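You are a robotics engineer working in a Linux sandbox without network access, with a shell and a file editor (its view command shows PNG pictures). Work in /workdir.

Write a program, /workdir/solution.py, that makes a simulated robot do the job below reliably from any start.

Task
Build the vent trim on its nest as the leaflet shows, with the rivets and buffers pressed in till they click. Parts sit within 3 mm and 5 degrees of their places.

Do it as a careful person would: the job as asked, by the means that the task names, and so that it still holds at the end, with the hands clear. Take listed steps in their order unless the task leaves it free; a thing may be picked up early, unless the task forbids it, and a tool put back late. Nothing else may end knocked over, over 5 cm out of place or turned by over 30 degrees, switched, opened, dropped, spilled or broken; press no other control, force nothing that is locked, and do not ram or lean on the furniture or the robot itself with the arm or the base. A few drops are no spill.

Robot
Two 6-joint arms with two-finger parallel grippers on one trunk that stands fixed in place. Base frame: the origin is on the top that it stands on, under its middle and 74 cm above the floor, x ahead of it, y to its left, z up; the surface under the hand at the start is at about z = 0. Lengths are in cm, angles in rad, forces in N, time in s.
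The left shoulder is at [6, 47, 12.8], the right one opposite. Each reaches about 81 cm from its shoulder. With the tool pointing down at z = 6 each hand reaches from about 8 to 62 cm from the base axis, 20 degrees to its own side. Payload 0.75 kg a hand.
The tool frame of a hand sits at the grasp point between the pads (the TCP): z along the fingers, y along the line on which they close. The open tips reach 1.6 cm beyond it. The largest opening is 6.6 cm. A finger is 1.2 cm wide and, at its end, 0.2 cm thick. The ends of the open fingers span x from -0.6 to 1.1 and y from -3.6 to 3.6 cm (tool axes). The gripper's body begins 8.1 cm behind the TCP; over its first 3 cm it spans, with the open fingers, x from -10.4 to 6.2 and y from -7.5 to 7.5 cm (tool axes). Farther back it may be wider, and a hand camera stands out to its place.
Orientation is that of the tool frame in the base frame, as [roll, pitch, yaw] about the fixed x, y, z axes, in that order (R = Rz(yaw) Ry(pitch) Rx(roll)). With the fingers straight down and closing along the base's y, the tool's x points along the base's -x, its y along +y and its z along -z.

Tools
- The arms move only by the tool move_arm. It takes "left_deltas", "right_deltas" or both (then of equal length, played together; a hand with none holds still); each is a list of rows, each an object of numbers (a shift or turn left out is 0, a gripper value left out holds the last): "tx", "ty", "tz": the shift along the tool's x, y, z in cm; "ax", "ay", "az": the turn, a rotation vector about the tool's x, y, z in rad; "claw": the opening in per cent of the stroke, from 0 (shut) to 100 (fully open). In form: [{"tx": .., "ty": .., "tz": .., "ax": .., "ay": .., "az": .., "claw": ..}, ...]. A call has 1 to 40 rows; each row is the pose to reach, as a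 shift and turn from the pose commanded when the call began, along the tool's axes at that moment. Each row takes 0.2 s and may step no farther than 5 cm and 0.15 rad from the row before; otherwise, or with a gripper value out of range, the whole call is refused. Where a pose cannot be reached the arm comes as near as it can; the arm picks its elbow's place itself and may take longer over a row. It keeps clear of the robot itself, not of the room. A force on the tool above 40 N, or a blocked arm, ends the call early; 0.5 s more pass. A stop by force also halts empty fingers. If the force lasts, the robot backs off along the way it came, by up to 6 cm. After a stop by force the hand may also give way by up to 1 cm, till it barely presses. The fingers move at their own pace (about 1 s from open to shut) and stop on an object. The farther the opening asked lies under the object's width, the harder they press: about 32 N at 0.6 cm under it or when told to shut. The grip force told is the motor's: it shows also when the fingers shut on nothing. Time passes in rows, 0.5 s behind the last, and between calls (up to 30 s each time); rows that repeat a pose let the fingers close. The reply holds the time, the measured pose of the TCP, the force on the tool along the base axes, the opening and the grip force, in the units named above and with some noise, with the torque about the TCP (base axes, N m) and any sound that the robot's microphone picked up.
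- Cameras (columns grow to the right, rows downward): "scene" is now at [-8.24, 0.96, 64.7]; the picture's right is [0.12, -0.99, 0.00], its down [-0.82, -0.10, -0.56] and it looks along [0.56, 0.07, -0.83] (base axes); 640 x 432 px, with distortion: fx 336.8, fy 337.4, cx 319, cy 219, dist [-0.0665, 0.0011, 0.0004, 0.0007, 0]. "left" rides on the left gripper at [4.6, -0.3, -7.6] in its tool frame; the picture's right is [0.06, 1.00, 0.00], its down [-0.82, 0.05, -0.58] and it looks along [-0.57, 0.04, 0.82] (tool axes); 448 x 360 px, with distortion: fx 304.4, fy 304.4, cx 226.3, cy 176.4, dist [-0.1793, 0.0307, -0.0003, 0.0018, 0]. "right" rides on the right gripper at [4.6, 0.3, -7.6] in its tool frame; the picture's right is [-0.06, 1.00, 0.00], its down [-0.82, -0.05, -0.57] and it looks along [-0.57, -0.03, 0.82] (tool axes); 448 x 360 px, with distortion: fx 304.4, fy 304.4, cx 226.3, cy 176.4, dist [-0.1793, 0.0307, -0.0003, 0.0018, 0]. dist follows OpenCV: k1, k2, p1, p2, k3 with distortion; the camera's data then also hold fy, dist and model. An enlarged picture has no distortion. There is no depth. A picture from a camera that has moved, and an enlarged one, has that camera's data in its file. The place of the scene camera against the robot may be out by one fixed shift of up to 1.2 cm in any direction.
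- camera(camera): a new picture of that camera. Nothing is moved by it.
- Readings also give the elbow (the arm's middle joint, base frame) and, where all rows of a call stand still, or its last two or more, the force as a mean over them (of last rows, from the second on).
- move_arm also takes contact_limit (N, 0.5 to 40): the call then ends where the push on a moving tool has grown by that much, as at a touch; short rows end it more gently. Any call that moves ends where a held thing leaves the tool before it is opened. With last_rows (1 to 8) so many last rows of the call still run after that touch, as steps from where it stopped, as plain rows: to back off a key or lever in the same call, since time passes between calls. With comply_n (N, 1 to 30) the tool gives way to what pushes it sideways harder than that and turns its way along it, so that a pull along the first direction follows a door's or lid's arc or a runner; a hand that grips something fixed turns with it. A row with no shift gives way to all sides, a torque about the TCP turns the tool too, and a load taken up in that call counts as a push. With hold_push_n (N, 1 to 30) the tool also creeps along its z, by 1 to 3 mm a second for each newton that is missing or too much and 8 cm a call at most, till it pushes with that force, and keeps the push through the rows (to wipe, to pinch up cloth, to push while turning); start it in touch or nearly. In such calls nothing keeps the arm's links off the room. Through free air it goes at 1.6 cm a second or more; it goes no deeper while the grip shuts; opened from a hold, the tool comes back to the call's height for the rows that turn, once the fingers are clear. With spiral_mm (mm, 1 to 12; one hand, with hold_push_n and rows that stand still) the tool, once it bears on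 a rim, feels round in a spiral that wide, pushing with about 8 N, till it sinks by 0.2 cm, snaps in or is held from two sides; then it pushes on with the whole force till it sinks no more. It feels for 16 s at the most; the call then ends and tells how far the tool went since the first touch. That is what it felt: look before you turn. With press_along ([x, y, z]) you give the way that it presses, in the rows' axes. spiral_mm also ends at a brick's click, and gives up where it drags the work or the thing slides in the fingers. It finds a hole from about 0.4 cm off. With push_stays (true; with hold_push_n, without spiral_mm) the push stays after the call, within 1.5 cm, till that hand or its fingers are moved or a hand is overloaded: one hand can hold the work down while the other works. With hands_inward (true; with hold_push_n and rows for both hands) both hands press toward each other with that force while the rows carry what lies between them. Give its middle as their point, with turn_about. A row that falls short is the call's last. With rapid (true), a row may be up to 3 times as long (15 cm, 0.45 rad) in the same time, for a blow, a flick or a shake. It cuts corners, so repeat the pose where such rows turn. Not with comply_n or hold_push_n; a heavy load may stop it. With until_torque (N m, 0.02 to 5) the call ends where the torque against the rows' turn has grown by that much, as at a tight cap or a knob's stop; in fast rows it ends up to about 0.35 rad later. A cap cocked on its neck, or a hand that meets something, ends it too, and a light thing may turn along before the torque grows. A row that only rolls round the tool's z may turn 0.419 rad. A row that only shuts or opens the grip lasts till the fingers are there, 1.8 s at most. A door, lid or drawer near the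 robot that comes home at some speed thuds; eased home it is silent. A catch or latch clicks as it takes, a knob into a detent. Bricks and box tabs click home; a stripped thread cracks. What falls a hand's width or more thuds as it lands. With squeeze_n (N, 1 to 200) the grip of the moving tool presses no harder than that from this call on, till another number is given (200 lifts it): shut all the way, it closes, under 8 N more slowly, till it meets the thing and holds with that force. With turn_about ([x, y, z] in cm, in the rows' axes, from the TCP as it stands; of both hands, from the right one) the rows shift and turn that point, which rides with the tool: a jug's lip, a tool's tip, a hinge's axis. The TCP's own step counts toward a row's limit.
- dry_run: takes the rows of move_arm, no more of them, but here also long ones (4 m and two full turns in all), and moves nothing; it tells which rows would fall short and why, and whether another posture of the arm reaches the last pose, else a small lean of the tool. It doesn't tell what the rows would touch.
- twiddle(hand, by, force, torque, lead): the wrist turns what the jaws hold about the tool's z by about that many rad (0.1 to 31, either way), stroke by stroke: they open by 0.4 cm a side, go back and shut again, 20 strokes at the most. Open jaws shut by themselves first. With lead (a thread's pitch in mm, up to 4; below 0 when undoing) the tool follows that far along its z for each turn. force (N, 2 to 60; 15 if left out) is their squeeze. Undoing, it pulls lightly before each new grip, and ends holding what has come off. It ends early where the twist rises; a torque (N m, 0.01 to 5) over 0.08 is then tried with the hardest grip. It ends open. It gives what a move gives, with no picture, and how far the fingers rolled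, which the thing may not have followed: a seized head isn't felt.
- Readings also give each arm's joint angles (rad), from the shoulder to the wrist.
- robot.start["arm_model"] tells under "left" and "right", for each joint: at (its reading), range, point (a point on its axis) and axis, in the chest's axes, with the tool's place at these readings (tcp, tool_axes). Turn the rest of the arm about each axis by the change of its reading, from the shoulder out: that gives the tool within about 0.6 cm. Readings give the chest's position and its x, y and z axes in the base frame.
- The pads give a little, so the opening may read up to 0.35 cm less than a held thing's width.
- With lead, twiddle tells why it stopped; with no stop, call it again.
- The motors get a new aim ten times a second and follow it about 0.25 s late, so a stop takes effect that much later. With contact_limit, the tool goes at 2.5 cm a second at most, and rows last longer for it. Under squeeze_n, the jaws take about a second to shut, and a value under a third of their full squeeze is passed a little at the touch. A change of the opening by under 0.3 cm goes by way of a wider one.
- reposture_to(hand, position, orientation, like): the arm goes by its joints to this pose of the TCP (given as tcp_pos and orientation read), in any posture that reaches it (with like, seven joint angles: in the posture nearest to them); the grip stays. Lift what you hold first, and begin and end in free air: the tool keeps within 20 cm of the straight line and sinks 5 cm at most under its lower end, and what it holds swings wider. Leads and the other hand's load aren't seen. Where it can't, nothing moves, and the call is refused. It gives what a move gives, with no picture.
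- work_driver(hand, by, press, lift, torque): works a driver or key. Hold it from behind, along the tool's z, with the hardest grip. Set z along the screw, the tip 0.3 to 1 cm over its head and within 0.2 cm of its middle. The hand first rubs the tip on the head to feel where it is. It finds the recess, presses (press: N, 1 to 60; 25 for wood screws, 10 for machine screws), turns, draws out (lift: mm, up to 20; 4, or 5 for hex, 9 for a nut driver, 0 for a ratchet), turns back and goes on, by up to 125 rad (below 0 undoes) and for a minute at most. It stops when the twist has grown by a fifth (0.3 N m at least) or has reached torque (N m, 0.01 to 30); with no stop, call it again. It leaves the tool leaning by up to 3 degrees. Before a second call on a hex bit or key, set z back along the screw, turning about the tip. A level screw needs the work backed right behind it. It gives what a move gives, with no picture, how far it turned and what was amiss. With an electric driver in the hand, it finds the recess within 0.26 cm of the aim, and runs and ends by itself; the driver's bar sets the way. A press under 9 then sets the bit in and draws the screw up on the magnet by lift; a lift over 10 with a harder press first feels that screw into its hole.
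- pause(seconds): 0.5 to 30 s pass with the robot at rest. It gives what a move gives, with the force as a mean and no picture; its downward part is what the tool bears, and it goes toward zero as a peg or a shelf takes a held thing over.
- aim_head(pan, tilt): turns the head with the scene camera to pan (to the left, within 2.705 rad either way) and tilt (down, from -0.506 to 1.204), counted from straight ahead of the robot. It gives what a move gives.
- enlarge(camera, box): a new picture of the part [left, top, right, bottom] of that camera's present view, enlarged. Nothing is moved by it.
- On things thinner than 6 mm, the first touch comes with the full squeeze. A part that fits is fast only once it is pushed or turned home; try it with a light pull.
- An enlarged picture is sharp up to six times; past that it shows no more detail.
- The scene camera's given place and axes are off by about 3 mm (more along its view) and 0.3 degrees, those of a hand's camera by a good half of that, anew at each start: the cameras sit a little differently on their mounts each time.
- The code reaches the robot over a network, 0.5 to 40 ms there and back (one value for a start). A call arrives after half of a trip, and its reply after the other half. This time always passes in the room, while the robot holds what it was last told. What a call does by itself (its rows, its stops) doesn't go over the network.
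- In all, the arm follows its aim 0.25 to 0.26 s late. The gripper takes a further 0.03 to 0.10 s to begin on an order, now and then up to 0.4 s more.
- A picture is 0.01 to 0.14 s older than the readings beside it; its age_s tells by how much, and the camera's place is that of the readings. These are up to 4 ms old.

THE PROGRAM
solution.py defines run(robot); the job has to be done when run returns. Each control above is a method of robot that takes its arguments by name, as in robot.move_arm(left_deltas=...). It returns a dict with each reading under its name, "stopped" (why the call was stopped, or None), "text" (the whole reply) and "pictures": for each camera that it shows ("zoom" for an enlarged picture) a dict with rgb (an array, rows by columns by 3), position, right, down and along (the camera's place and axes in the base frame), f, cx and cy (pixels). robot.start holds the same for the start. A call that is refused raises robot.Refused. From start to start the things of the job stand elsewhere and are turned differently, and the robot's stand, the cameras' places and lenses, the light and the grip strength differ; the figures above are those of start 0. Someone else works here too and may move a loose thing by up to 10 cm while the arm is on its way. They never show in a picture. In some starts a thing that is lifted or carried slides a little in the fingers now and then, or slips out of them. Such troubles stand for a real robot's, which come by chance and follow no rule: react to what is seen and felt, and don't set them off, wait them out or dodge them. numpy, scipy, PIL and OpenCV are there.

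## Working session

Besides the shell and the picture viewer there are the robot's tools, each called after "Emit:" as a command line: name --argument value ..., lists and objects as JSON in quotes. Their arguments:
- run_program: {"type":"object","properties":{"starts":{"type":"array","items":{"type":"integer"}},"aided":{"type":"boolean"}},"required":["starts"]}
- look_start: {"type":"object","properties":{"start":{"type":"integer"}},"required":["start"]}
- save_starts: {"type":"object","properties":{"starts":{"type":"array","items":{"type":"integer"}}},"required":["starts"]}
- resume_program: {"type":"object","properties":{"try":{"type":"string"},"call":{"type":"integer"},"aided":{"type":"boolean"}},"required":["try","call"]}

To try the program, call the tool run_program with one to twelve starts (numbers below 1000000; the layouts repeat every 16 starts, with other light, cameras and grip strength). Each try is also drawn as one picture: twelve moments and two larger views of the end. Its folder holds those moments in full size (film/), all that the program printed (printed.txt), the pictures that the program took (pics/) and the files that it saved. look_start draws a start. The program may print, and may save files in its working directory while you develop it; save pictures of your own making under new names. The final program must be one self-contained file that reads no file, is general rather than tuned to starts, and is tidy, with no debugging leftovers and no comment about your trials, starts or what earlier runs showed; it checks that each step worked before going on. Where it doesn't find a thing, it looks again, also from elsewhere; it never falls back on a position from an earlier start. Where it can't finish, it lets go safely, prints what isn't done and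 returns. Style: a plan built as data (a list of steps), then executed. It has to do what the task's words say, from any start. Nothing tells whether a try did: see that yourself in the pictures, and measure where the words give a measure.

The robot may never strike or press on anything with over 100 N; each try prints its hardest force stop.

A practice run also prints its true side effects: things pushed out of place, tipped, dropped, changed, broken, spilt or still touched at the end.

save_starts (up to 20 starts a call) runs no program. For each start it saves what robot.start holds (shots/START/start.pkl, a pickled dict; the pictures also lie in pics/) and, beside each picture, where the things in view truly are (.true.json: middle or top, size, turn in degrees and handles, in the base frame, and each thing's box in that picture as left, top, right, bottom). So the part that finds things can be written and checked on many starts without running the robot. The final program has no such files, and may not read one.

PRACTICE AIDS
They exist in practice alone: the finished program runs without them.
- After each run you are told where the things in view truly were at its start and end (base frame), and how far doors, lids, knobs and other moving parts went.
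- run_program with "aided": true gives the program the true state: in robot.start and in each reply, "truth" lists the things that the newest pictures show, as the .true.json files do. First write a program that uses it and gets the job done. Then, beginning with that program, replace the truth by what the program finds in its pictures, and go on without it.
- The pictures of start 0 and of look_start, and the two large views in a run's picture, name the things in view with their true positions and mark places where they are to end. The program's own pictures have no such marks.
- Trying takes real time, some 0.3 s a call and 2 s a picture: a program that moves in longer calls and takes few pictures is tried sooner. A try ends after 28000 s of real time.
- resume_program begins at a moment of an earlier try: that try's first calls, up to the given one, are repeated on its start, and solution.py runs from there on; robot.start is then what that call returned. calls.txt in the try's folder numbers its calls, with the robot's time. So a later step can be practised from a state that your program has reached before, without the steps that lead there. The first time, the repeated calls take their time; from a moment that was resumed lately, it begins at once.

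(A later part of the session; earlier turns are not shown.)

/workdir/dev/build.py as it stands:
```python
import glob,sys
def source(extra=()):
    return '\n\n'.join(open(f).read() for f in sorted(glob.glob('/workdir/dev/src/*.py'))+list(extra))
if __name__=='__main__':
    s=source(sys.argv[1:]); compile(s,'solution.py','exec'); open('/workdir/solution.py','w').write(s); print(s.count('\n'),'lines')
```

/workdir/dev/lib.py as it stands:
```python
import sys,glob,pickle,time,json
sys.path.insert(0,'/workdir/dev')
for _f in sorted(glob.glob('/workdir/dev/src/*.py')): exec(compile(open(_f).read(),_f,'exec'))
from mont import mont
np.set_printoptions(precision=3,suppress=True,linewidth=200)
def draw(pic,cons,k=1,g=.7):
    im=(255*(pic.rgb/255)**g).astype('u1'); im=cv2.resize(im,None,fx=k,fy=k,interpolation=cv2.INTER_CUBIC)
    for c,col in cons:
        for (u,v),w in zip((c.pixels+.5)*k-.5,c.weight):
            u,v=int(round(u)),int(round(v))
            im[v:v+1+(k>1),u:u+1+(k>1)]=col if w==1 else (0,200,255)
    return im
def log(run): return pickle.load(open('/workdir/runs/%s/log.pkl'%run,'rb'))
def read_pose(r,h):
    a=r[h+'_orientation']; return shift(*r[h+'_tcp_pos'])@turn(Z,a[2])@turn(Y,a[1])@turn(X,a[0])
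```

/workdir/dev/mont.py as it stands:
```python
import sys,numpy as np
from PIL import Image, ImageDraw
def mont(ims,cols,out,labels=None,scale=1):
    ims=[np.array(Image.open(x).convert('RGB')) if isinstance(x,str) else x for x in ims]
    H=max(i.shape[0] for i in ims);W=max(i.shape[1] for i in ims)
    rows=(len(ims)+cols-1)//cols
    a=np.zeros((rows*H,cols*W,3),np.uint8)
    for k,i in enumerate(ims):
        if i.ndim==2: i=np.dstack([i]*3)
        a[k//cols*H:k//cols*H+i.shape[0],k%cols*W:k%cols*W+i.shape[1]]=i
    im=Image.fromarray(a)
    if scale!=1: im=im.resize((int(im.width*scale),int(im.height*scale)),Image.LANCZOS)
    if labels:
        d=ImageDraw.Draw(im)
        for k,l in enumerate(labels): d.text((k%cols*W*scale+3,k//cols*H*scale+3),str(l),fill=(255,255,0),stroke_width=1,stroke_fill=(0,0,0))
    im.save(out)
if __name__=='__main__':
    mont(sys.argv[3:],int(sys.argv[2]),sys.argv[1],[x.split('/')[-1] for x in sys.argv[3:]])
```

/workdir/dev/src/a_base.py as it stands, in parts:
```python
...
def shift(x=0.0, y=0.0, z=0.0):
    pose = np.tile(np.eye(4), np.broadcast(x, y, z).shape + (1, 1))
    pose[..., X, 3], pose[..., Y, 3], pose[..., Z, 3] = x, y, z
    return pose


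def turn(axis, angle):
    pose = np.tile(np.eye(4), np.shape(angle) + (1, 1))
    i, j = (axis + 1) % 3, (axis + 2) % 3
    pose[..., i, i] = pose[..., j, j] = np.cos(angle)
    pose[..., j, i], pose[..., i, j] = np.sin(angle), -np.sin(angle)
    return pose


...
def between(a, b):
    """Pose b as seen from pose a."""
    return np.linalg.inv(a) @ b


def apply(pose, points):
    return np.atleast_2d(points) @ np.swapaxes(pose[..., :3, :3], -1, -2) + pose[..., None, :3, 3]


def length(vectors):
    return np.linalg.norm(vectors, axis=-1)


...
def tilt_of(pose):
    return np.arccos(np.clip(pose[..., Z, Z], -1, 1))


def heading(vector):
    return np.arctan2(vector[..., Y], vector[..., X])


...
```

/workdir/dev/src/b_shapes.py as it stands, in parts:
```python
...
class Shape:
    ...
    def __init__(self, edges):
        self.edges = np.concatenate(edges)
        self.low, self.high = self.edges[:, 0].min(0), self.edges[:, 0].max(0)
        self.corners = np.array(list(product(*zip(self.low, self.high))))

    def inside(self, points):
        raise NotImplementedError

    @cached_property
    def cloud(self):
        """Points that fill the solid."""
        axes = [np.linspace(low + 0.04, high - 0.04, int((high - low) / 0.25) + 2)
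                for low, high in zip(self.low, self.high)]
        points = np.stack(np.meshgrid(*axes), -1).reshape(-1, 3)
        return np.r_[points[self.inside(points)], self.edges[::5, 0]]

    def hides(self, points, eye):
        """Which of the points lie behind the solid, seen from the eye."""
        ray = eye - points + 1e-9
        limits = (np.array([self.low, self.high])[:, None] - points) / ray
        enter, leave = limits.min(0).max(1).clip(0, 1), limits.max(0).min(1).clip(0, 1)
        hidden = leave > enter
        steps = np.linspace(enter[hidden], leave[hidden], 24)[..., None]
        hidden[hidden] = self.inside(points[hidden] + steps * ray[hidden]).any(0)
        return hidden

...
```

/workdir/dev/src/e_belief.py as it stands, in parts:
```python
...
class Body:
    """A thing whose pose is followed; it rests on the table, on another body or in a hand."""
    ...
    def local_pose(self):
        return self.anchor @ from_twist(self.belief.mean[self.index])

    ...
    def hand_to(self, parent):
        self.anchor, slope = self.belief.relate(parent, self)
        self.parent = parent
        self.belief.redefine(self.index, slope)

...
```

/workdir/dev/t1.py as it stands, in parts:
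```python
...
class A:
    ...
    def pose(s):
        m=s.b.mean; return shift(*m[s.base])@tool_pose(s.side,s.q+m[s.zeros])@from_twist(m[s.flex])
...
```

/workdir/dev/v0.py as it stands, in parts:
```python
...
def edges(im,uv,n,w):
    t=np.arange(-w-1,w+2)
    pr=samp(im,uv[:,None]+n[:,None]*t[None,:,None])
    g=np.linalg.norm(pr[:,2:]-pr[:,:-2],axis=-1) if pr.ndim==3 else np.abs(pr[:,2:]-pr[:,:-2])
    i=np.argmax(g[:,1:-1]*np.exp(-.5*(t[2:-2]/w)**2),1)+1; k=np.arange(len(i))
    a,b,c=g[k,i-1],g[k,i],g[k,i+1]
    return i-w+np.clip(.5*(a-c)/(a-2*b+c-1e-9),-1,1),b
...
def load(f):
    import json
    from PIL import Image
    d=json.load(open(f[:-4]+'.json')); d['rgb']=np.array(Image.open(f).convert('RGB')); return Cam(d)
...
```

View /tmp/a.png

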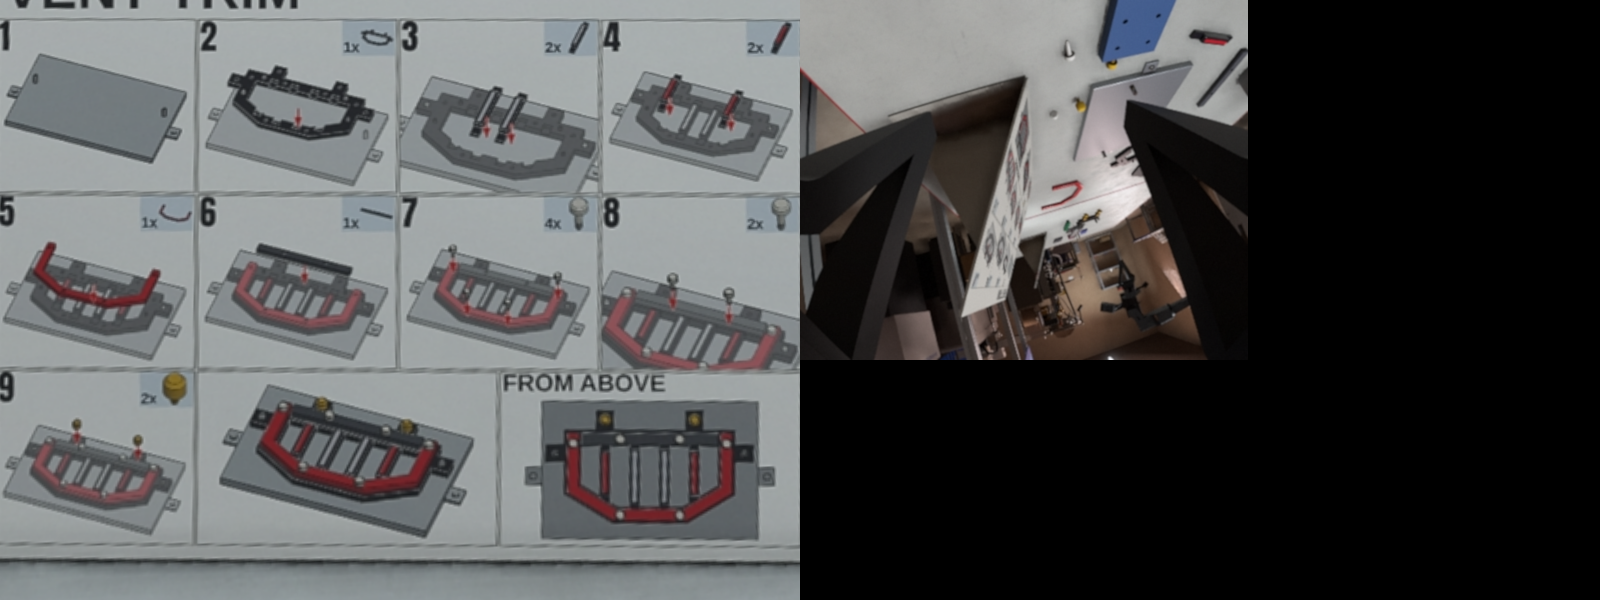

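```bash
cd /workdir/dev; grep -n -A6 "def tau\|def grav" fr2.py | head -20; python3 - <<'E'
from lib import *
L=log('007_start2')
for e in L:
    if e['r'].get('stopped'): print(e['r']['stopped']); print(e['r']['text'][:700]); break
print([e for e in L if e['tag']=='jgo'][0]['r']['text'][:300])
E
```

```text
stopped in row 22 (right hand): the arm was blocked (upper arm on something outside); the commanded pose is now the measured one
clock: 141.4
left_tcp_pos: [29.84, 55.02, 27.9]
left_orientation: [-3.136, 0.005, -2.839]
left_contact_force: [-0.1, -0.4, -0.2]
left_ft_torque: [-0.01, 0.03, 0.0]
left_width: 6.59
left_grip_force: 0.0
left_joint angles: [-0.328, -0.346, 0.0, 1.756, 0.005, 1.728, -0.028]
left_elbow: [1.69, 45.5, 42.99]
right_tcp_pos: [18.78, -36.37, 13.36]
right_orientation: [-2.99, 0.077, -2.888]
right_contact_force: [2.4, 0.5, -0.5]
right_ft_torque: [0.0, -0.08, -0.02]
right_width: 6.59
right_grip_force: 0.0
right_joint angles: [0.895, -0.602, 0.0, 2.438, -0.171, 1.34, 0.689]
right_elbow: [-1.51, -56.4, 40.91]
right joints allow a turn about the tool's z of: [2.269, -3.665]
the right upper arm leant on som
clock: 3.8
left_tcp_pos: [30.0, 54.99, 27.94]
left_orientation: [-3.138, 0.003, -2.841]
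left_contact_force: [2.9, 1.4, 1.3]
left_mean force: [2.97, 0.52, 2.16]
left_ft_torque: [0.01, 0.09, 0.05]
left_width: 6.59
left_grip_force: 0.0
left_joint angles: [-0.323, -0.339, 0.0, 1.749, 0.003, 1.73, -0.024
```

```bash
cd /workdir/dev; head -c 1500 fr2.py
```

```text
from cal2 import *
from scipy.optimize import least_squares
for st in (0,9):
    L=pickle.load(open(f'/workdir/runs/006_start{st}/log.pkl','rb')); h='right'
    def qm(r): return (ik(h,np.array(r[h+'_tcp_pos']),Rot.from_euler('xyz',r[h+'_orientation']).as_matrix())+2*qof(h,r))/3
    S=[]
    for i,e in enumerate(L):
        if e['tag']=='fr':
            qc=e['Q'][-1]; q=qm(L[i+1]['r']); pts,ax,Rs=chain(h,q); G=Rs[5]
            mm=[(.8,(pts[1]+2*pts[2])/3,1),(.7,(pts[2]+pts[3])/2,2),(.8,pts[3]+G[:,2]*10,5)]
            tau=np.array([sum(np.cross(c-pts[j],[0,0,-m_*.0981])@ax[j] for m_,c,l in mm if l>=j) for j in range(6)])
            S.append((fk(h,qc),q,np.sign(qc-L[i-1]['Q'][-1]),tau,np.array(L[i+1]['r'][h+'_tcp_pos'])))
    p0=np.array(L[0]['r'][h+'_tcp_pos'])
    def f(x,full=False):
        E=Rot.from_rotvec(x[:3]).as_matrix(); o=[];c=[]
        for (p,R),q,s,tau,pm in S:
            qc=ik(h,E@(p-p0)+p0+x[3:6],E@R); e=x[6:12]*tau+s*(x[12:18]+x[18:24]*abs(tau))
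            o.append((qc-q)*1e3-e); c.append(fk(h,qc-e/1e3)[0]-pm)
        if full: return np.array(o),np.array(c)
        return np.r_[np.ravel(o),x[6:12]*.1,x[18:24]*.1]
    o=least_squares(f,np.zeros(24)); x=o.x
    print(st,L[0]['r'][h+'_orientation'],x[:6],'\n sag',x[6:12],'\n d0',x[12:18],'\n d1',x[18:24],'\n sd',f(x,1)[0].std(0),f(x,1)[1].std(0))
    print([s[3].round(2).tolist() for s in S[::12]])
```

Emit:
run_program --starts '[0,7]' --aided true

```text
start 0: the program crashed; ended at 4 s after 2 calls; force stops 0; side effects: none; picture: runs/009_start0/film.png
truly, at the start (base frame, cm): trim carrier middle [26.3, 42.0, 0.9], turned 85.0 degrees; red rim middle [55.7, 39.4, 0.6], turned 116.0 degrees; closing bar middle [16.7, 15.0, 0.6], turned -178.0 degrees; short vane middle [34.8, -36.9, 0.8], turned 5.0 degrees; long vane middle [57.1, -32.1, 0.8], turned 144.0 degrees; long vane middle [15.4, -24.3, 0.8], turned 123.0 degrees; short vane middle [14.0, -6.3, 0.8], turned 114.0 degrees; push rivet middle [24.5, -18.6, 0.5], turned 179.0 degrees; push rivet middle [34.3, -19.0, 0.5], turned -125.0 degrees; push rivet middle [27.8, -31.3, 0.5], turned -48.0 degrees; push rivet middle [31.0, -23.5, 0.5], turned 47.0 degrees; push rivet middle [45.2, -16.2, 0.5], turned 43.0 degrees; push rivet middle [22.5, 1.3, 0.5], turned 91.0 degrees; rubber buffer middle [20.5, -37.5, 1.2], turned 62.0 degrees; rubber buffer middle [32.4, -28.9, 1.2], turned -20.0 degrees; rivet holder middle [42.0, -29.0, 0.8], turned -90.0 degrees
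truly, at the end (base frame, cm): trim carrier middle [26.3, 42.0, 0.9], turned 85.0 degrees; red rim middle [55.7, 39.4, 0.6], turned 116.0 degrees; closing bar middle [16.7, 15.0, 0.6], turned -178.0 degrees; short vane middle [34.8, -36.9, 0.8], turned 5.0 degrees; long vane middle [57.1, -32.1, 0.8], turned 144.0 degrees; long vane middle [15.4, -24.3, 0.8], turned 123.0 degrees; short vane middle [14.0, -6.3, 0.8], turned 114.0 degrees; push rivet middle [24.5, -18.6, 0.5], turned 179.0 degrees; push rivet middle [34.3, -19.0, 0.5], turned -125.0 degrees; push rivet middle [27.8, -31.3, 0.5], turned -48.0 degrees; push rivet middle [31.0, -23.5, 0.5], turned 47.0 degrees; push rivet middle [45.2, -16.2, 0.5], turned 43.0 degrees; push rivet middle [22.5, 1.3, 0.5], turned 91.0 degrees; rubber buffer middle [20.5, -37.5, 1.2], turned 62.0 degrees; rubber buffer middle [32.4, -28.9, 1.2], turned -20.0 degrees; rivet holder middle [42.0, -29.0, 0.8], turned -90.0 degrees
Traceback (most recent call last):
  File "solution.py", line 1358, in <lambda>
    new=lambda *a,**k: f(old,*a,**k)
                       ~^^^^^^^^^^^^
  File "solution.py", line 1407, in _
    try: old(_Robot(robot))
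         ~~~^^^^^^^^^^^^^^^
  File "solution.py", line 1320, in run
    survey(cell)
    ~~~~~~^^^^^^
  File "solution.py", line 1309, in survey
    park(arm)
    ~~~~^^^^^
  File "solution.py", line 1145, in park
    travel(arm, goal, None if arm.held else STROKE)
    ~~~~~~^^^^^^^^^^^^^^^^^^^^^^^^^^^^^^^^^^^^^^^^^
  File "solution.py", line 1136, in travel
    arm.follow(route(arm, goal, max(arm.width, opening or 0)), opening=opening)
               ~~~~~^^^^^^^^^^^^^^^^^^^^^^^^^^^^^^^^^^^^^^^^^
  File "solution.py", line 1132, in route
    raise Trouble("there is no clear route")
<run_path>.Trouble: there is no clear route

start 7: the program crashed; ended at 4 s after 2 calls; force stops 0; side effects: none; picture: runs/009_start7/film.png
truly, at the start (base frame, cm): trim carrier middle [11.9, 24.7, 0.9], turned 76.0 degrees; red rim middle [50.9, 51.3, 0.6], turned -97.0 degrees; closing bar middle [49.9, 9.7, 0.6], turned 74.0 degrees; short vane middle [9.5, -6.1, 0.8], turned 173.0 degrees; long vane middle [28.2, -32.1, 0.8], turned 118.0 degrees; long vane middle [28.4, -20.0, 0.8], turned -39.0 degrees; short vane middle [12.1, 4.3, 0.8], turned -84.0 degrees; push rivet middle [36.6, -36.0, 0.5], turned -13.0 degrees; push rivet middle [11.5, -27.0, 0.5], turned 76.0 degrees; push rivet middle [67.2, -21.8, 0.5], turned -109.0 degrees; push rivet middle [46.0, -38.3, 0.5], turned -87.0 degrees; push rivet middle [52.6, -12.8, 0.5], turned -168.0 degrees; push rivet middle [14.0, -12.8, 0.5], turned -156.0 degrees; rubber buffer middle [53.5, -1.7, 1.2], turned -176.0 degrees; rubber buffer middle [53.8, -33.0, 1.2], turned -49.0 degrees; rivet holder middle [42.0, -19.0, 0.8], turned -90.0 degrees
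truly, at the end (base frame, cm): trim carrier middle [11.9, 24.7, 0.9], turned 76.0 degrees; red rim middle [50.9, 51.3, 0.6], turned -97.0 degrees; closing bar middle [49.9, 9.7, 0.6], turned 74.0 degrees; short vane middle [9.5, -6.1, 0.8], turned 173.0 degrees; long vane middle [28.2, -32.1, 0.8], turned 118.0 degrees; long vane middle [28.4, -20.0, 0.8], turned -39.0 degrees; short vane middle [12.1, 4.3, 0.8], turned -84.0 degrees; push rivet middle [36.6, -36.0, 0.5], turned -13.0 degrees; push rivet middle [11.5, -27.0, 0.5], turned 76.0 degrees; push rivet middle [67.2, -21.8, 0.5], turned -109.0 degrees; push rivet middle [46.0, -38.3, 0.5], turned -87.0 degrees; push rivet middle [52.6, -12.8, 0.5], turned -168.0 degrees; push rivet middle [14.0, -12.8, 0.5], turned -156.0 degrees; rubber buffer middle [53.5, -1.7, 1.2], turned -176.0 degrees; rubber buffer middle [53.8, -33.0, 1.2], turned -49.0 degrees; rivet holder middle [42.0, -19.0, 0.8], turned -90.0 degrees
Traceback (most recent call last):
  File "solution.py", line 1358, in <lambda>
    new=lambda *a,**k: f(old,*a,**k)
                       ~^^^^^^^^^^^^
  File "solution.py", line 1407, in _
    try: old(_Robot(robot))
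         ~~~^^^^^^^^^^^^^^^
  File "solution.py", line 1320, in run
    survey(cell)
    ~~~~~~^^^^^^
  File "solution.py", line 1309, in survey
    park(arm)
    ~~~~^^^^^
  File "solution.py", line 1145, in park
    travel(arm, goal, None if arm.held else STROKE)
    ~~~~~~^^^^^^^^^^^^^^^^^^^^^^^^^^^^^^^^^^^^^^^^^
  File "solution.py", line 1136, in travel
    arm.follow(route(arm, goal, max(arm.width, opening or 0)), opening=opening)
               ~~~~~^^^^^^^^^^^^^^^^^^^^^^^^^^^^^^^^^^^^^^^^^
  File "solution.py", line 1132, in route
    raise Trouble("there is no clear route")
<run_path>.Trouble: there is no clear route
```

```bash
cd /workdir/dev/src; cut -c1-200 ../../runs/009_start0/out.txt | head -3; python3 - <<'E'
s=open('g_cell.py').read().replace('(0, 0, 19, 6.0)','(0, 0, 17, 5.0)'); open('g_cell.py','w').write(s)
s=open('f_arm.py').read().replace('(0.55, 0.7, 0.85, 1)','(0.7, 0.85, 1)'); open('f_arm.py','w').write(s)
E
cat > j_grasps.py <<'E'
# ------------------------------------------------------------------ choosing grasps

HOVER = 3.5                                         # height from which a hand comes straight down

Move = namedtuple("Move", "arm grasp target")       # the grasp in the part's frame; target None for its seat


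def squared(kind, pose):
    """A round part's pose, rolled about its axis so that its y lies level."""
    if not kind.round:
        return pose
    return shift(*pose[:3, 3]) @ turn(Z, heading(pose[:3, Z])) @ turn(Y, tilt_of(pose))


def awkwardness(kind, tips, seating):
    """How ill fingertip poses suit a part. A stud is set with the camera low, so that it sees the stem."""
    lean, sideways = lean_of(tips), np.abs(tips[..., Z, Y])
    low, best, high = (-1.15, -0.7, -0.45) if seating and kind.round else (-0.9, 0.0, 0.74)
    return np.where((lean > low) & (lean < high) & (sideways < max(0.06, sideways.min() + 0.03)),
                    (lean - best) ** 2, np.inf)


def grasp_costs(arm, gap, kind, poses, seating=False, usable=True):
    """The cost of each grasp of a part at each of its poses. Without gap, reach alone counts."""
    tips = poses[:, None] @ kind.grasps
    costs = np.where(usable, awkwardness(kind, tips, seating), np.inf)
    for lift in (0, HOVER):
        keep = np.isfinite(costs)
        costs[keep] += strain(arm, shift(z=lift) @ tips[keep]) / 2
    for lift, spare, least in ((0, 0.7, 0.06), (HOVER, 1.6, 0.6)):
        keep = np.isfinite(costs)
        if gap and keep.any():
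            costs[keep] += crowding(arm, gap, shift(z=lift) @ tips[keep], kind.width + spare, least)
    return costs


def release_poses(kind, seat):
    """The poses in which a part is let go at its seat; a stud then still stands proud."""
    return seat @ shift(z=0.5 * kind.round) @ kind.symmetries


def plan_move(cell, body, seat):
    """The best way to bring a part to its seat, or else to a free spot from where it can be seated."""
    kind, arms = body.kind, list(cell.arms.values())
    gaps = [cell.clearance(arm, [body]) for arm in arms]
    here = squared(kind, body.pose()) @ kind.symmetries
    taking = np.array([grasp_costs(arm, gap, kind, here) for arm, gap in zip(arms, gaps)])
    seating = np.array([grasp_costs(arm, gap, kind, release_poses(kind, seat), True).min(0)
                        for arm, gap in zip(arms, gaps)])
    if not np.isfinite(taking).any() or not np.isfinite(seating).any():
        raise Trouble(f"no hand can get at the {kind.name}")

    def move(putting, target):
        costs = taking + putting[:, None]
        i, j, k = np.unravel_index(costs.argmin(), costs.shape)
        return costs.min(), Move(arms[i], between(body.pose(), here[j] @ kind.grasps[k]), target)

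    options = [move(seating, None)]
    if options[0][0] > 2.2:
        usable = np.isfinite(taking).any(1) | np.isfinite(seating)
        spots = free_spots(kind, gaps[0])

        def by_way_of(poses, gaps):
            costs = np.stack([grasp_costs(arm, gap, kind, poses, usable=use) for arm, gap, use in zip(arms, gaps, usable)], 1)
            detour = length(poses[:, :2, 3] - seat[:2, 3]) + length(poses[:, :2, 3] - here[0, :2, 3])
            return costs, (2 * costs + seating).min((1, 2)) + detour / 200

        costs, onward = by_way_of(spots, [None, None])
        totals = (costs + taking.min(1)).min((1, 2)) + onward
        spots = spots[np.argsort(totals)[:min(60, np.isfinite(totals).sum())]]
        if len(spots):
            for spot, putting, later in zip(spots, *by_way_of(spots, gaps)):
                options.append(move(putting + later / 2, spot))
    cost, best = min(options, key=lambda option: option[0])
    if not np.isfinite(cost):
        raise Trouble(f"no hand can bring the {kind.name} to its place")
    return best


def free_spots(kind, gap):
    """Poses on the bench in which a part can be laid down with room around it."""
    rest = next(rest for rest in kind.rests if not kind.round or tilt_of(rest) > 1)
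    x, y, yaw = (axis.ravel() for axis in np.meshgrid(np.arange(8, 52, 4), np.arange(-44, 48, 4), np.arange(12) * np.pi / 6))
    spots = shift(x, y) @ turn(Z, yaw) @ rest
    points = apply(spots, kind.shape.sparse_cloud)
    points[..., Z] = 2.6
    return spots[gap(np.concatenate([points, np.full(points.shape[:2] + (1,), 2.5)], -1)) > 0]
E
python3 - <<'E'
s=open('b_shapes.py').read()
s=s.replace('''    def hides(self''','''    @cached_property
    def sparse_cloud(self):
        return self.cloud[np.unique(np.rint(self.cloud / 1.5), axis=0, return_index=True)[1]]

    def hides(self''',1); open('b_shapes.py','w').write(s)
s=open('h_routes.py').read()
s=s.replace('''        cloud = arm.held.shape.cloud
        cloud = apply(arm.held.local_pose(), cloud[np.unique(np.rint(cloud / 1.2), axis=0, return_index=True)[1]])
''','''        cloud = apply(arm.held.local_pose(), arm.held.shape.sparse_cloud)
'''); 
s=s.replace('''    gaps = np.concatenate([gap(arm_balls(arm, some, opening)) for some in np.array_split(tips, 1 + len(tips) // 100)])''','''    gaps = gap(arm_balls(arm, tips, opening))''')
open('h_routes.py','w').write(s)
s=open('g_cell.py').read()
s=s.replace('''        def gap(balls):
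''','''        def gap(balls):
            if len(balls) > 100:
                return np.concatenate([gap(some) for some in np.array_split(balls, 1 + len(balls) // 100)])
''').replace('balls (..., n, 4) and','sets of balls and'); open('g_cell.py','w').write(s)
E
cat > k_task.py <<'E'
# ------------------------------------------------------------------ the job

Step = namedtuple("Step", "what kind base seat")


def over(holes_at, z):
    return [shift(x, y, z) for x, y in holes_at]


RIM_SEAT, BAR_SEAT = shift(0, -1.3, CARRIER_TOP), shift(0, 3.8, CARRIER_TOP)
PLAN = [
    Step("carrier on the nest's pins", CARRIER, NEST, shift(*(NEST_PINS - EAR_HOLES)[0], NEST_TOP)),
    *[Step("long vane in a middle pocket", LONG_VANE, CARRIER, shift(x, -1.3, POCKET_FLOOR)) for x in (-2, 2)],
    *[Step("short vane in an outer pocket", SHORT_VANE, CARRIER, shift(x, -0.8, POCKET_FLOOR)) for x in (-6, 6)],
    Step("rim on the carrier", RIM, CARRIER, RIM_SEAT),
    Step("closing bar on the carrier", BAR, CARRIER, BAR_SEAT),
    *[Step("rivet in the rim", RIVET, CARRIER, RIM_SEAT @ hole) for hole in over(RIM_HOLES, COVER_TOP)],
    *[Step("rivet in the closing bar", RIVET, CARRIER, BAR_SEAT @ hole) for hole in over(BAR_HOLES, COVER_TOP)],
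    *[Step("buffer in a tab", BUFFER, CARRIER, hole) for hole in over(TAB_HOLES, CARRIER_TOP)],
]
E
cd ..; cat > mock.py <<'E'
from lib import *
KINDS={k.name:k for k in (NEST,LEAFLET,HOLDER,CARRIER,RIM,BAR,LONG_VANE,SHORT_VANE,RIVET,BUFFER)}
class R:
    def __init__(s,i): s.start=pickle.load(open('/workdir/shots/%d/start.pkl'%i,'rb')); s.rows=0
def follow(s,tips,pushes=0,opening=None):
    s.joints=s.joints_at(tips[-1]); s.cell.robot.rows+=len(tips)
    if opening is not None: s.width=opening
Arm.follow=follow
LF={0:(3,17,0),1:(2,15,-.08),2:(0,19.4,0),3:(0,18,-.1),4:(0,21,0),5:(-4,15,.03),6:(-2,21,0),7:(1,21,0),8:(0,20,.05),9:(-4,19,0),10:(-3,21,0),11:(0,18,0),12:(0,17,0),13:(1,17,-.12),14:(1,21,0),15:(-3,19,0)}
NP={1:(37,-4),3:(37,-4),8:(37,-9)}
def make(i):
    cell=Cell(R(i)); TR=json.load(open('/workdir/shots/%d/pics/000_scene.true.json'%i))['things']
    def add(k,T): b=Body(cell.belief); b.set(k,T); cell.bodies.append(b); return b
    for t in TR:
        k=next(v for n,v in KINDS.items() if t['name'].endswith(n)); T=turn(Z,np.radians(t['yaw']+(90 if k.round else 0)))@resting(k.shape,np.radians(t['tilt'] if k.round else 0))
        c=apply(T,(k.shape.low+k.shape.high)/2)[0]; add(k,shift(*(t['centre'][:2]-c[:2]))@T)
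    N=cell.known(HOLDER)[0].pose()@shift(-30,-5) if i not in NP else shift(*NP[i])@turn(Z,-np.pi/2)
    add(NEST,N); add(LEAFLET,N@shift(*LF[i][:2])@turn(Z,LF[i][2])); return cell
if __name__=='__main__':
  for i in map(int,sys.argv[1:]):
    cell=make(i); t0=time.time(); done=[]; s=''
    for a in cell.arms.values(): park(a)
    for st in PLAN:
        c=[b for b in cell.known(st.kind) if b not in done]
        if not c: s+=' -'; continue
        b=c[0]; seat=cell.known(st.base)[0].pose()@st.seat; s+=' '+st.kind.name[:2]
        try:
          for _ in range(3):
            m=plan_move(cell,b,seat); a=m.arm; park(cell.other(a)); g=b.pose()@m.grasp; s+='%s%.0f'%(a.side[0].upper(),np.degrees(lean_of(g)))
            travel(a,shift(z=HOVER)@g,b.kind.width+1.6); a.follow([g],opening=b.kind.width); b.hand_to(a); a.held=b; a.follow([shift(z=HOVER)@g])
            T=(release_poses(b.kind,seat) if m.target is None else m.target[None])@m.grasp
            gap=cell.clearance(a); a.held=None; T=T[np.argmin(strain(a,T)+crowding(a,gap,T,b.kind.width+.7,.06))]; a.held=b
            travel(a,shift(z=HOVER)@T); a.follow([T]); b.hand_to(TABLE); a.held=None; a.follow([shift(z=HOVER)@T])
            if m.target is None: break
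        except Trouble as e:
            s+='[%s @%s]'%(str(e)[:20],b.pose()[:2,3].round()); b.set(b.kind,seat)
            for a in cell.arms.values(): a.held=None
        done.append(b)
        for a in cell.arms.values(): park(a)
    print(i,s,'rows',cell.robot.rows,'%.0fs'%(time.time()-t0),flush=True)
E
export OMP_NUM_THREADS=1 OPENBLAS_NUM_THREADS=1; timeout 550 python3 mock.py 0 1 2 3 4 5 6 7 >/tmp/m1.txt 2>&1 & timeout 550 python3 mock.py 8 9 10 11 12 13 14 15 >/tmp/m2.txt 2>&1; wait; cat /tmp/m1.txt /tmp/m2.txt
```

```text
[2 0/9]    see s nest0 sup 0.84 seen 131 chi 1.7 LOOSE d [-0.41 -0.23  0.37] [36.16  1.27  0.  ] tilt 0.0 yaw -89.8 
[2 0/11] TROUBLE there is no clear route
[2 0/11] Traceback (most recent call last):
0  caL-5 loR10 loR5 shR25 shR5 riL-0 clL10 riR13 riR17 riR17 riR25 riR17 riL17 buR-28 buR-32 rows 964 8s
1  caL-5 loR-5 loR5 shL-5 shR5 riL-10 clR10 riR17 riR17 riR17 ri[no hand can get at t @[ 43. -22.]] riL-15L25 riR17 buR-28 buR-28 rows 984 8s
2  caL-5 loR20 loR5 shL30 shR5 riL-5 clL-5 riR13 riR13 riR21 riR25 riL25 riR21 buR-28 buR-14R-2R30 rows 966 14s
3  caL-5 loR5 loR30 shR10 shR5 riL-10 clR-10 riR17 riR-35R17 ri[no hand can get at t @[ 28. -17.]] riR21 ri[no hand can get at t @[ 39. -21.]] riR21 buR-28 buR-28 rows 869 4s
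4  caL10 loR10 loR5 shR25 shR-0 riL-5 clR10 riR17 riR17 riR17 riR25 riR-3R17 riL25 buR-28 buR-32 rows 1003 5s
5  caL-0 loR-10 loR5 shL5 shR5 riL5 clL-10 riR17 riR17 riR25 riR25 riR17 riR-7R17 bu[no hand can get at t @[51.  1.]] buR-32 rows 845 4s
6  caL10 loR10 loR5 shL-5 shR5 riL-5 clL10 riL-27L-7L25 riR13 riR13 riR25 riR17 riR21 buR-28 buR-32 rows 1042 6s
7  caL-0 loR5R10R10 loR35 shL-5 shL-0 riL-5 clL10 riR17 riR29 ri[no hand can get at t @[ 68. -22.]] riR17 riR21 riR29 buL-32 buR-48[there is no clear ro @[ 54. -33.]] rows 941 12s
8  caL20 loR5 loR-0 shR10 shR-0 riL-15 clR5 riR17 riR21 riR21 riR21 ri[no hand can bring th @[ 49. -17.]] riR21 buR-28 buR26 rows 843 8s
9  caL-5 loR5 loR5 shR10 shR5 riL-10 clR5 riR21 riR17 ri[no hand can bring th @[ 35. -34.]] riR21 riR17 ri[no hand can get at t @[ 47. -15.]] buR-28 buR-28 rows 819 6s
10  caL-5 loR10 loR5 shR25 shR5 riL-5 clL10 riR-19R21 riR17 riR25 riL-35L17 riR17 riR21 buL-30L-6L42 buR-32 rows 1012 14s
11  caL-5 loR10 loR5 shR25 shR-0 riL-5 clL10 riR17 riR17 riR25 ri[no hand can get at t @[ 45. -19.]] riR17 riR21 buR-28 buR-32 rows 814 4s
12  caL-5 loR10 loR5 shR30 shR5 riL-5 clR15 riR17 ri[no hand can bring th @[ 59. -26.]] ri[no hand can bring th @[46. -8.]] riR-3R25 riL-11L21 riR-7R21 buR-28 buR-32 rows 870 6s
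13  caL-15 loR5 loR5 shR5 shR-0 riL-20 clR5 riR21 riR21 riR17 riR21 ri[no hand can get at t @[47. -5.]] riR21 buR-28 buR-28 rows 867 3s
14  caL10 loR-0 loR5 shR5 shR5 riL-5 clR-5 riL-39L-3L25 riR17 riR-23R17 riR21 ri[no hand can bring th @[ 33. -22.]] ri[no hand can bring th @[44. -5.]] buR-28 buR-28 rows 911 8s
15  caL15 loR-5 loR-0 shR5 shR-5 riL-15 clR5 riR2 riR17 riR13 riR21 riR17 riR21 buR-28 buR-28 rows 966 4s
```

```bash
cd /workdir/dev; cat > t9.py <<'E'
from mock import *
cases=[(1,43,-22),(3,28,-17),(3,39,-21),(5,51,1),(7,68,-22),(8,49,-17),(9,35,-34),(9,47,-15),(11,45,-19),(12,59,-26),(12,46,-8),(13,47,-5),(14,33,-22),(14,44,-5)]
if __name__=='__main__':
  ims=[];lab=[]
  for i,x,y in cases:
    cell=make(i); im=np.full((280,280,3),255,'u1')
    for b in cell.bodies:
        P=apply(b.pose(),b.shape.edges[:,0]); P=P[P[:,2]<4]; u=np.rint(np.c_[140-(P[:,1]-y)*20,140-(P[:,0]-x)*20]).astype(int); u=u[((u>=0)&(u<280)).all(1)]
        im[u[:,1],u[:,0]]={HOLDER:(0,0,255),LEAFLET:(0,160,0),NEST:(90,90,90)}.get(b.kind,(200,0,0))
    im[0]=im[:,0]=0; ims.append(im); lab.append((i,x,y))
  mont(ims,7,'/tmp/a.png',lab,.8)
E
python3 t9.py
```

```text
(no output)
```

View /tmp/a.png

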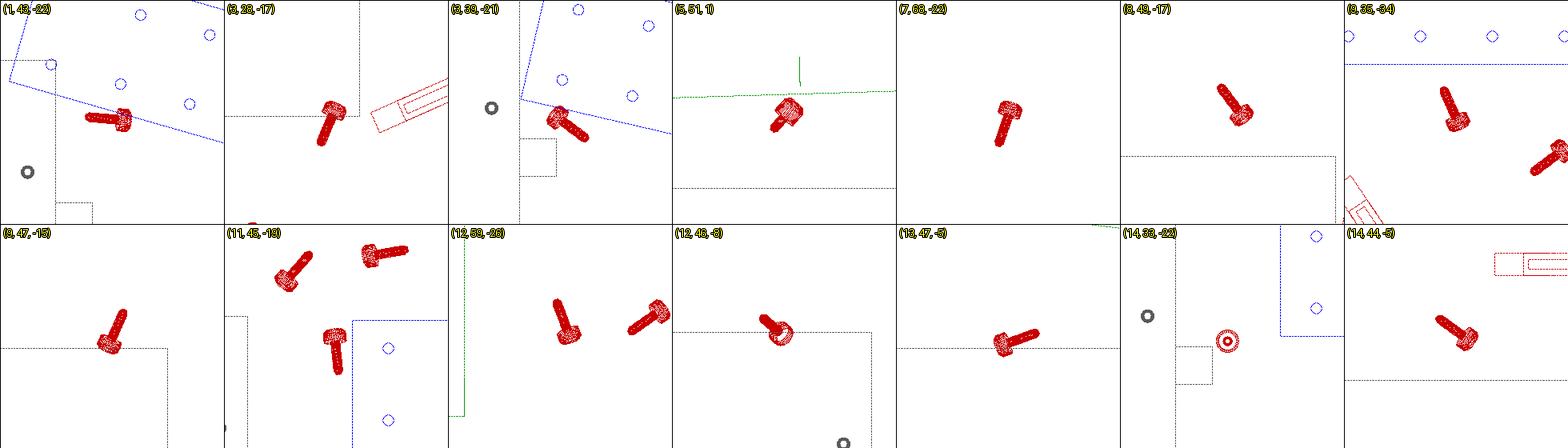

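```bash
cd /workdir/dev; cat > p1.py <<'E'
def run(robot):
    cell = Cell(robot)
    survey(cell)
    print('missing',[k.name for k in missing(cell,(LEAFLET,)+LARGE+SMALL)])
    for arm in cell.arms.values():
        LOG(arm.side,cell.belief.mean[arm.zeros]*1e3,np.sqrt(np.diag(cell.belief.covariance))[arm.zeros]*1e3,cell.belief.mean[arm.base])
    _pk.dump([(b.kind.name,b.pose()) for b in cell.bodies],open('bodies.pkl','wb'))
E
sed -i 's/LOG(_tb.format_exc()); raise/LOG(_tb.format_exc()); print("CRASH",_tb.format_exc()[-400:])/' debug.py; python3 build.py p1.py debug.py
```

```text
1525 lines
```

Emit:
run_program --starts '[0]' --aided true

```text
start 0: the program ran to its end; ended at 247 s after 57 calls; force stops 0; side effects: none; picture: runs/010_start0/film.png
truly, at the start (base frame, cm): trim carrier middle [26.3, 42.0, 0.9], turned 85.0 degrees; red rim middle [55.7, 39.4, 0.6], turned 116.0 degrees; closing bar middle [16.7, 15.0, 0.6], turned -178.0 degrees; short vane middle [34.8, -36.9, 0.8], turned 5.0 degrees; long vane middle [57.1, -32.1, 0.8], turned 144.0 degrees; long vane middle [15.4, -24.3, 0.8], turned 123.0 degrees; short vane middle [14.0, -6.3, 0.8], turned 114.0 degrees; push rivet middle [24.5, -18.6, 0.5], turned 179.0 degrees; push rivet middle [34.3, -19.0, 0.5], turned -125.0 degrees; push rivet middle [27.8, -31.3, 0.5], turned -48.0 degrees; push rivet middle [31.0, -23.5, 0.5], turned 47.0 degrees; push rivet middle [45.2, -16.2, 0.5], turned 43.0 degrees; push rivet middle [22.5, 1.3, 0.5], turned 91.0 degrees; rubber buffer middle [20.5, -37.5, 1.2], turned 62.0 degrees; rubber buffer middle [32.4, -28.9, 1.2], turned -20.0 degrees; rivet holder middle [42.0, -29.0, 0.8], turned -90.0 degrees
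truly, at the end (base frame, cm): trim carrier middle [26.3, 42.0, 0.9], turned 85.0 degrees; red rim middle [55.7, 39.4, 0.6], turned 116.0 degrees; closing bar middle [16.7, 15.0, 0.6], turned -178.0 degrees; short vane middle [34.8, -36.9, 0.8], turned 5.0 degrees; long vane middle [57.1, -32.1, 0.8], turned 144.0 degrees; long vane middle [15.4, -24.3, 0.8], turned 123.0 degrees; short vane middle [14.0, -6.3, 0.8], turned 114.0 degrees; push rivet middle [24.5, -18.6, 0.5], turned 179.0 degrees; push rivet middle [34.3, -19.0, 0.5], turned -125.0 degrees; push rivet middle [27.8, -31.3, 0.5], turned -48.0 degrees; push rivet middle [31.0, -23.5, 0.5], turned 47.0 degrees; push rivet middle [45.2, -16.2, 0.5], turned 43.0 degrees; push rivet middle [22.5, 1.3, 0.5], turned 91.0 degrees; rubber buffer middle [20.5, -37.5, 1.2], turned 62.0 degrees; rubber buffer middle [32.4, -28.9, 1.2], turned -20.0 degrees; rivet holder middle [42.0, -29.0, 0.8], turned -90.0 degrees
missing []
```

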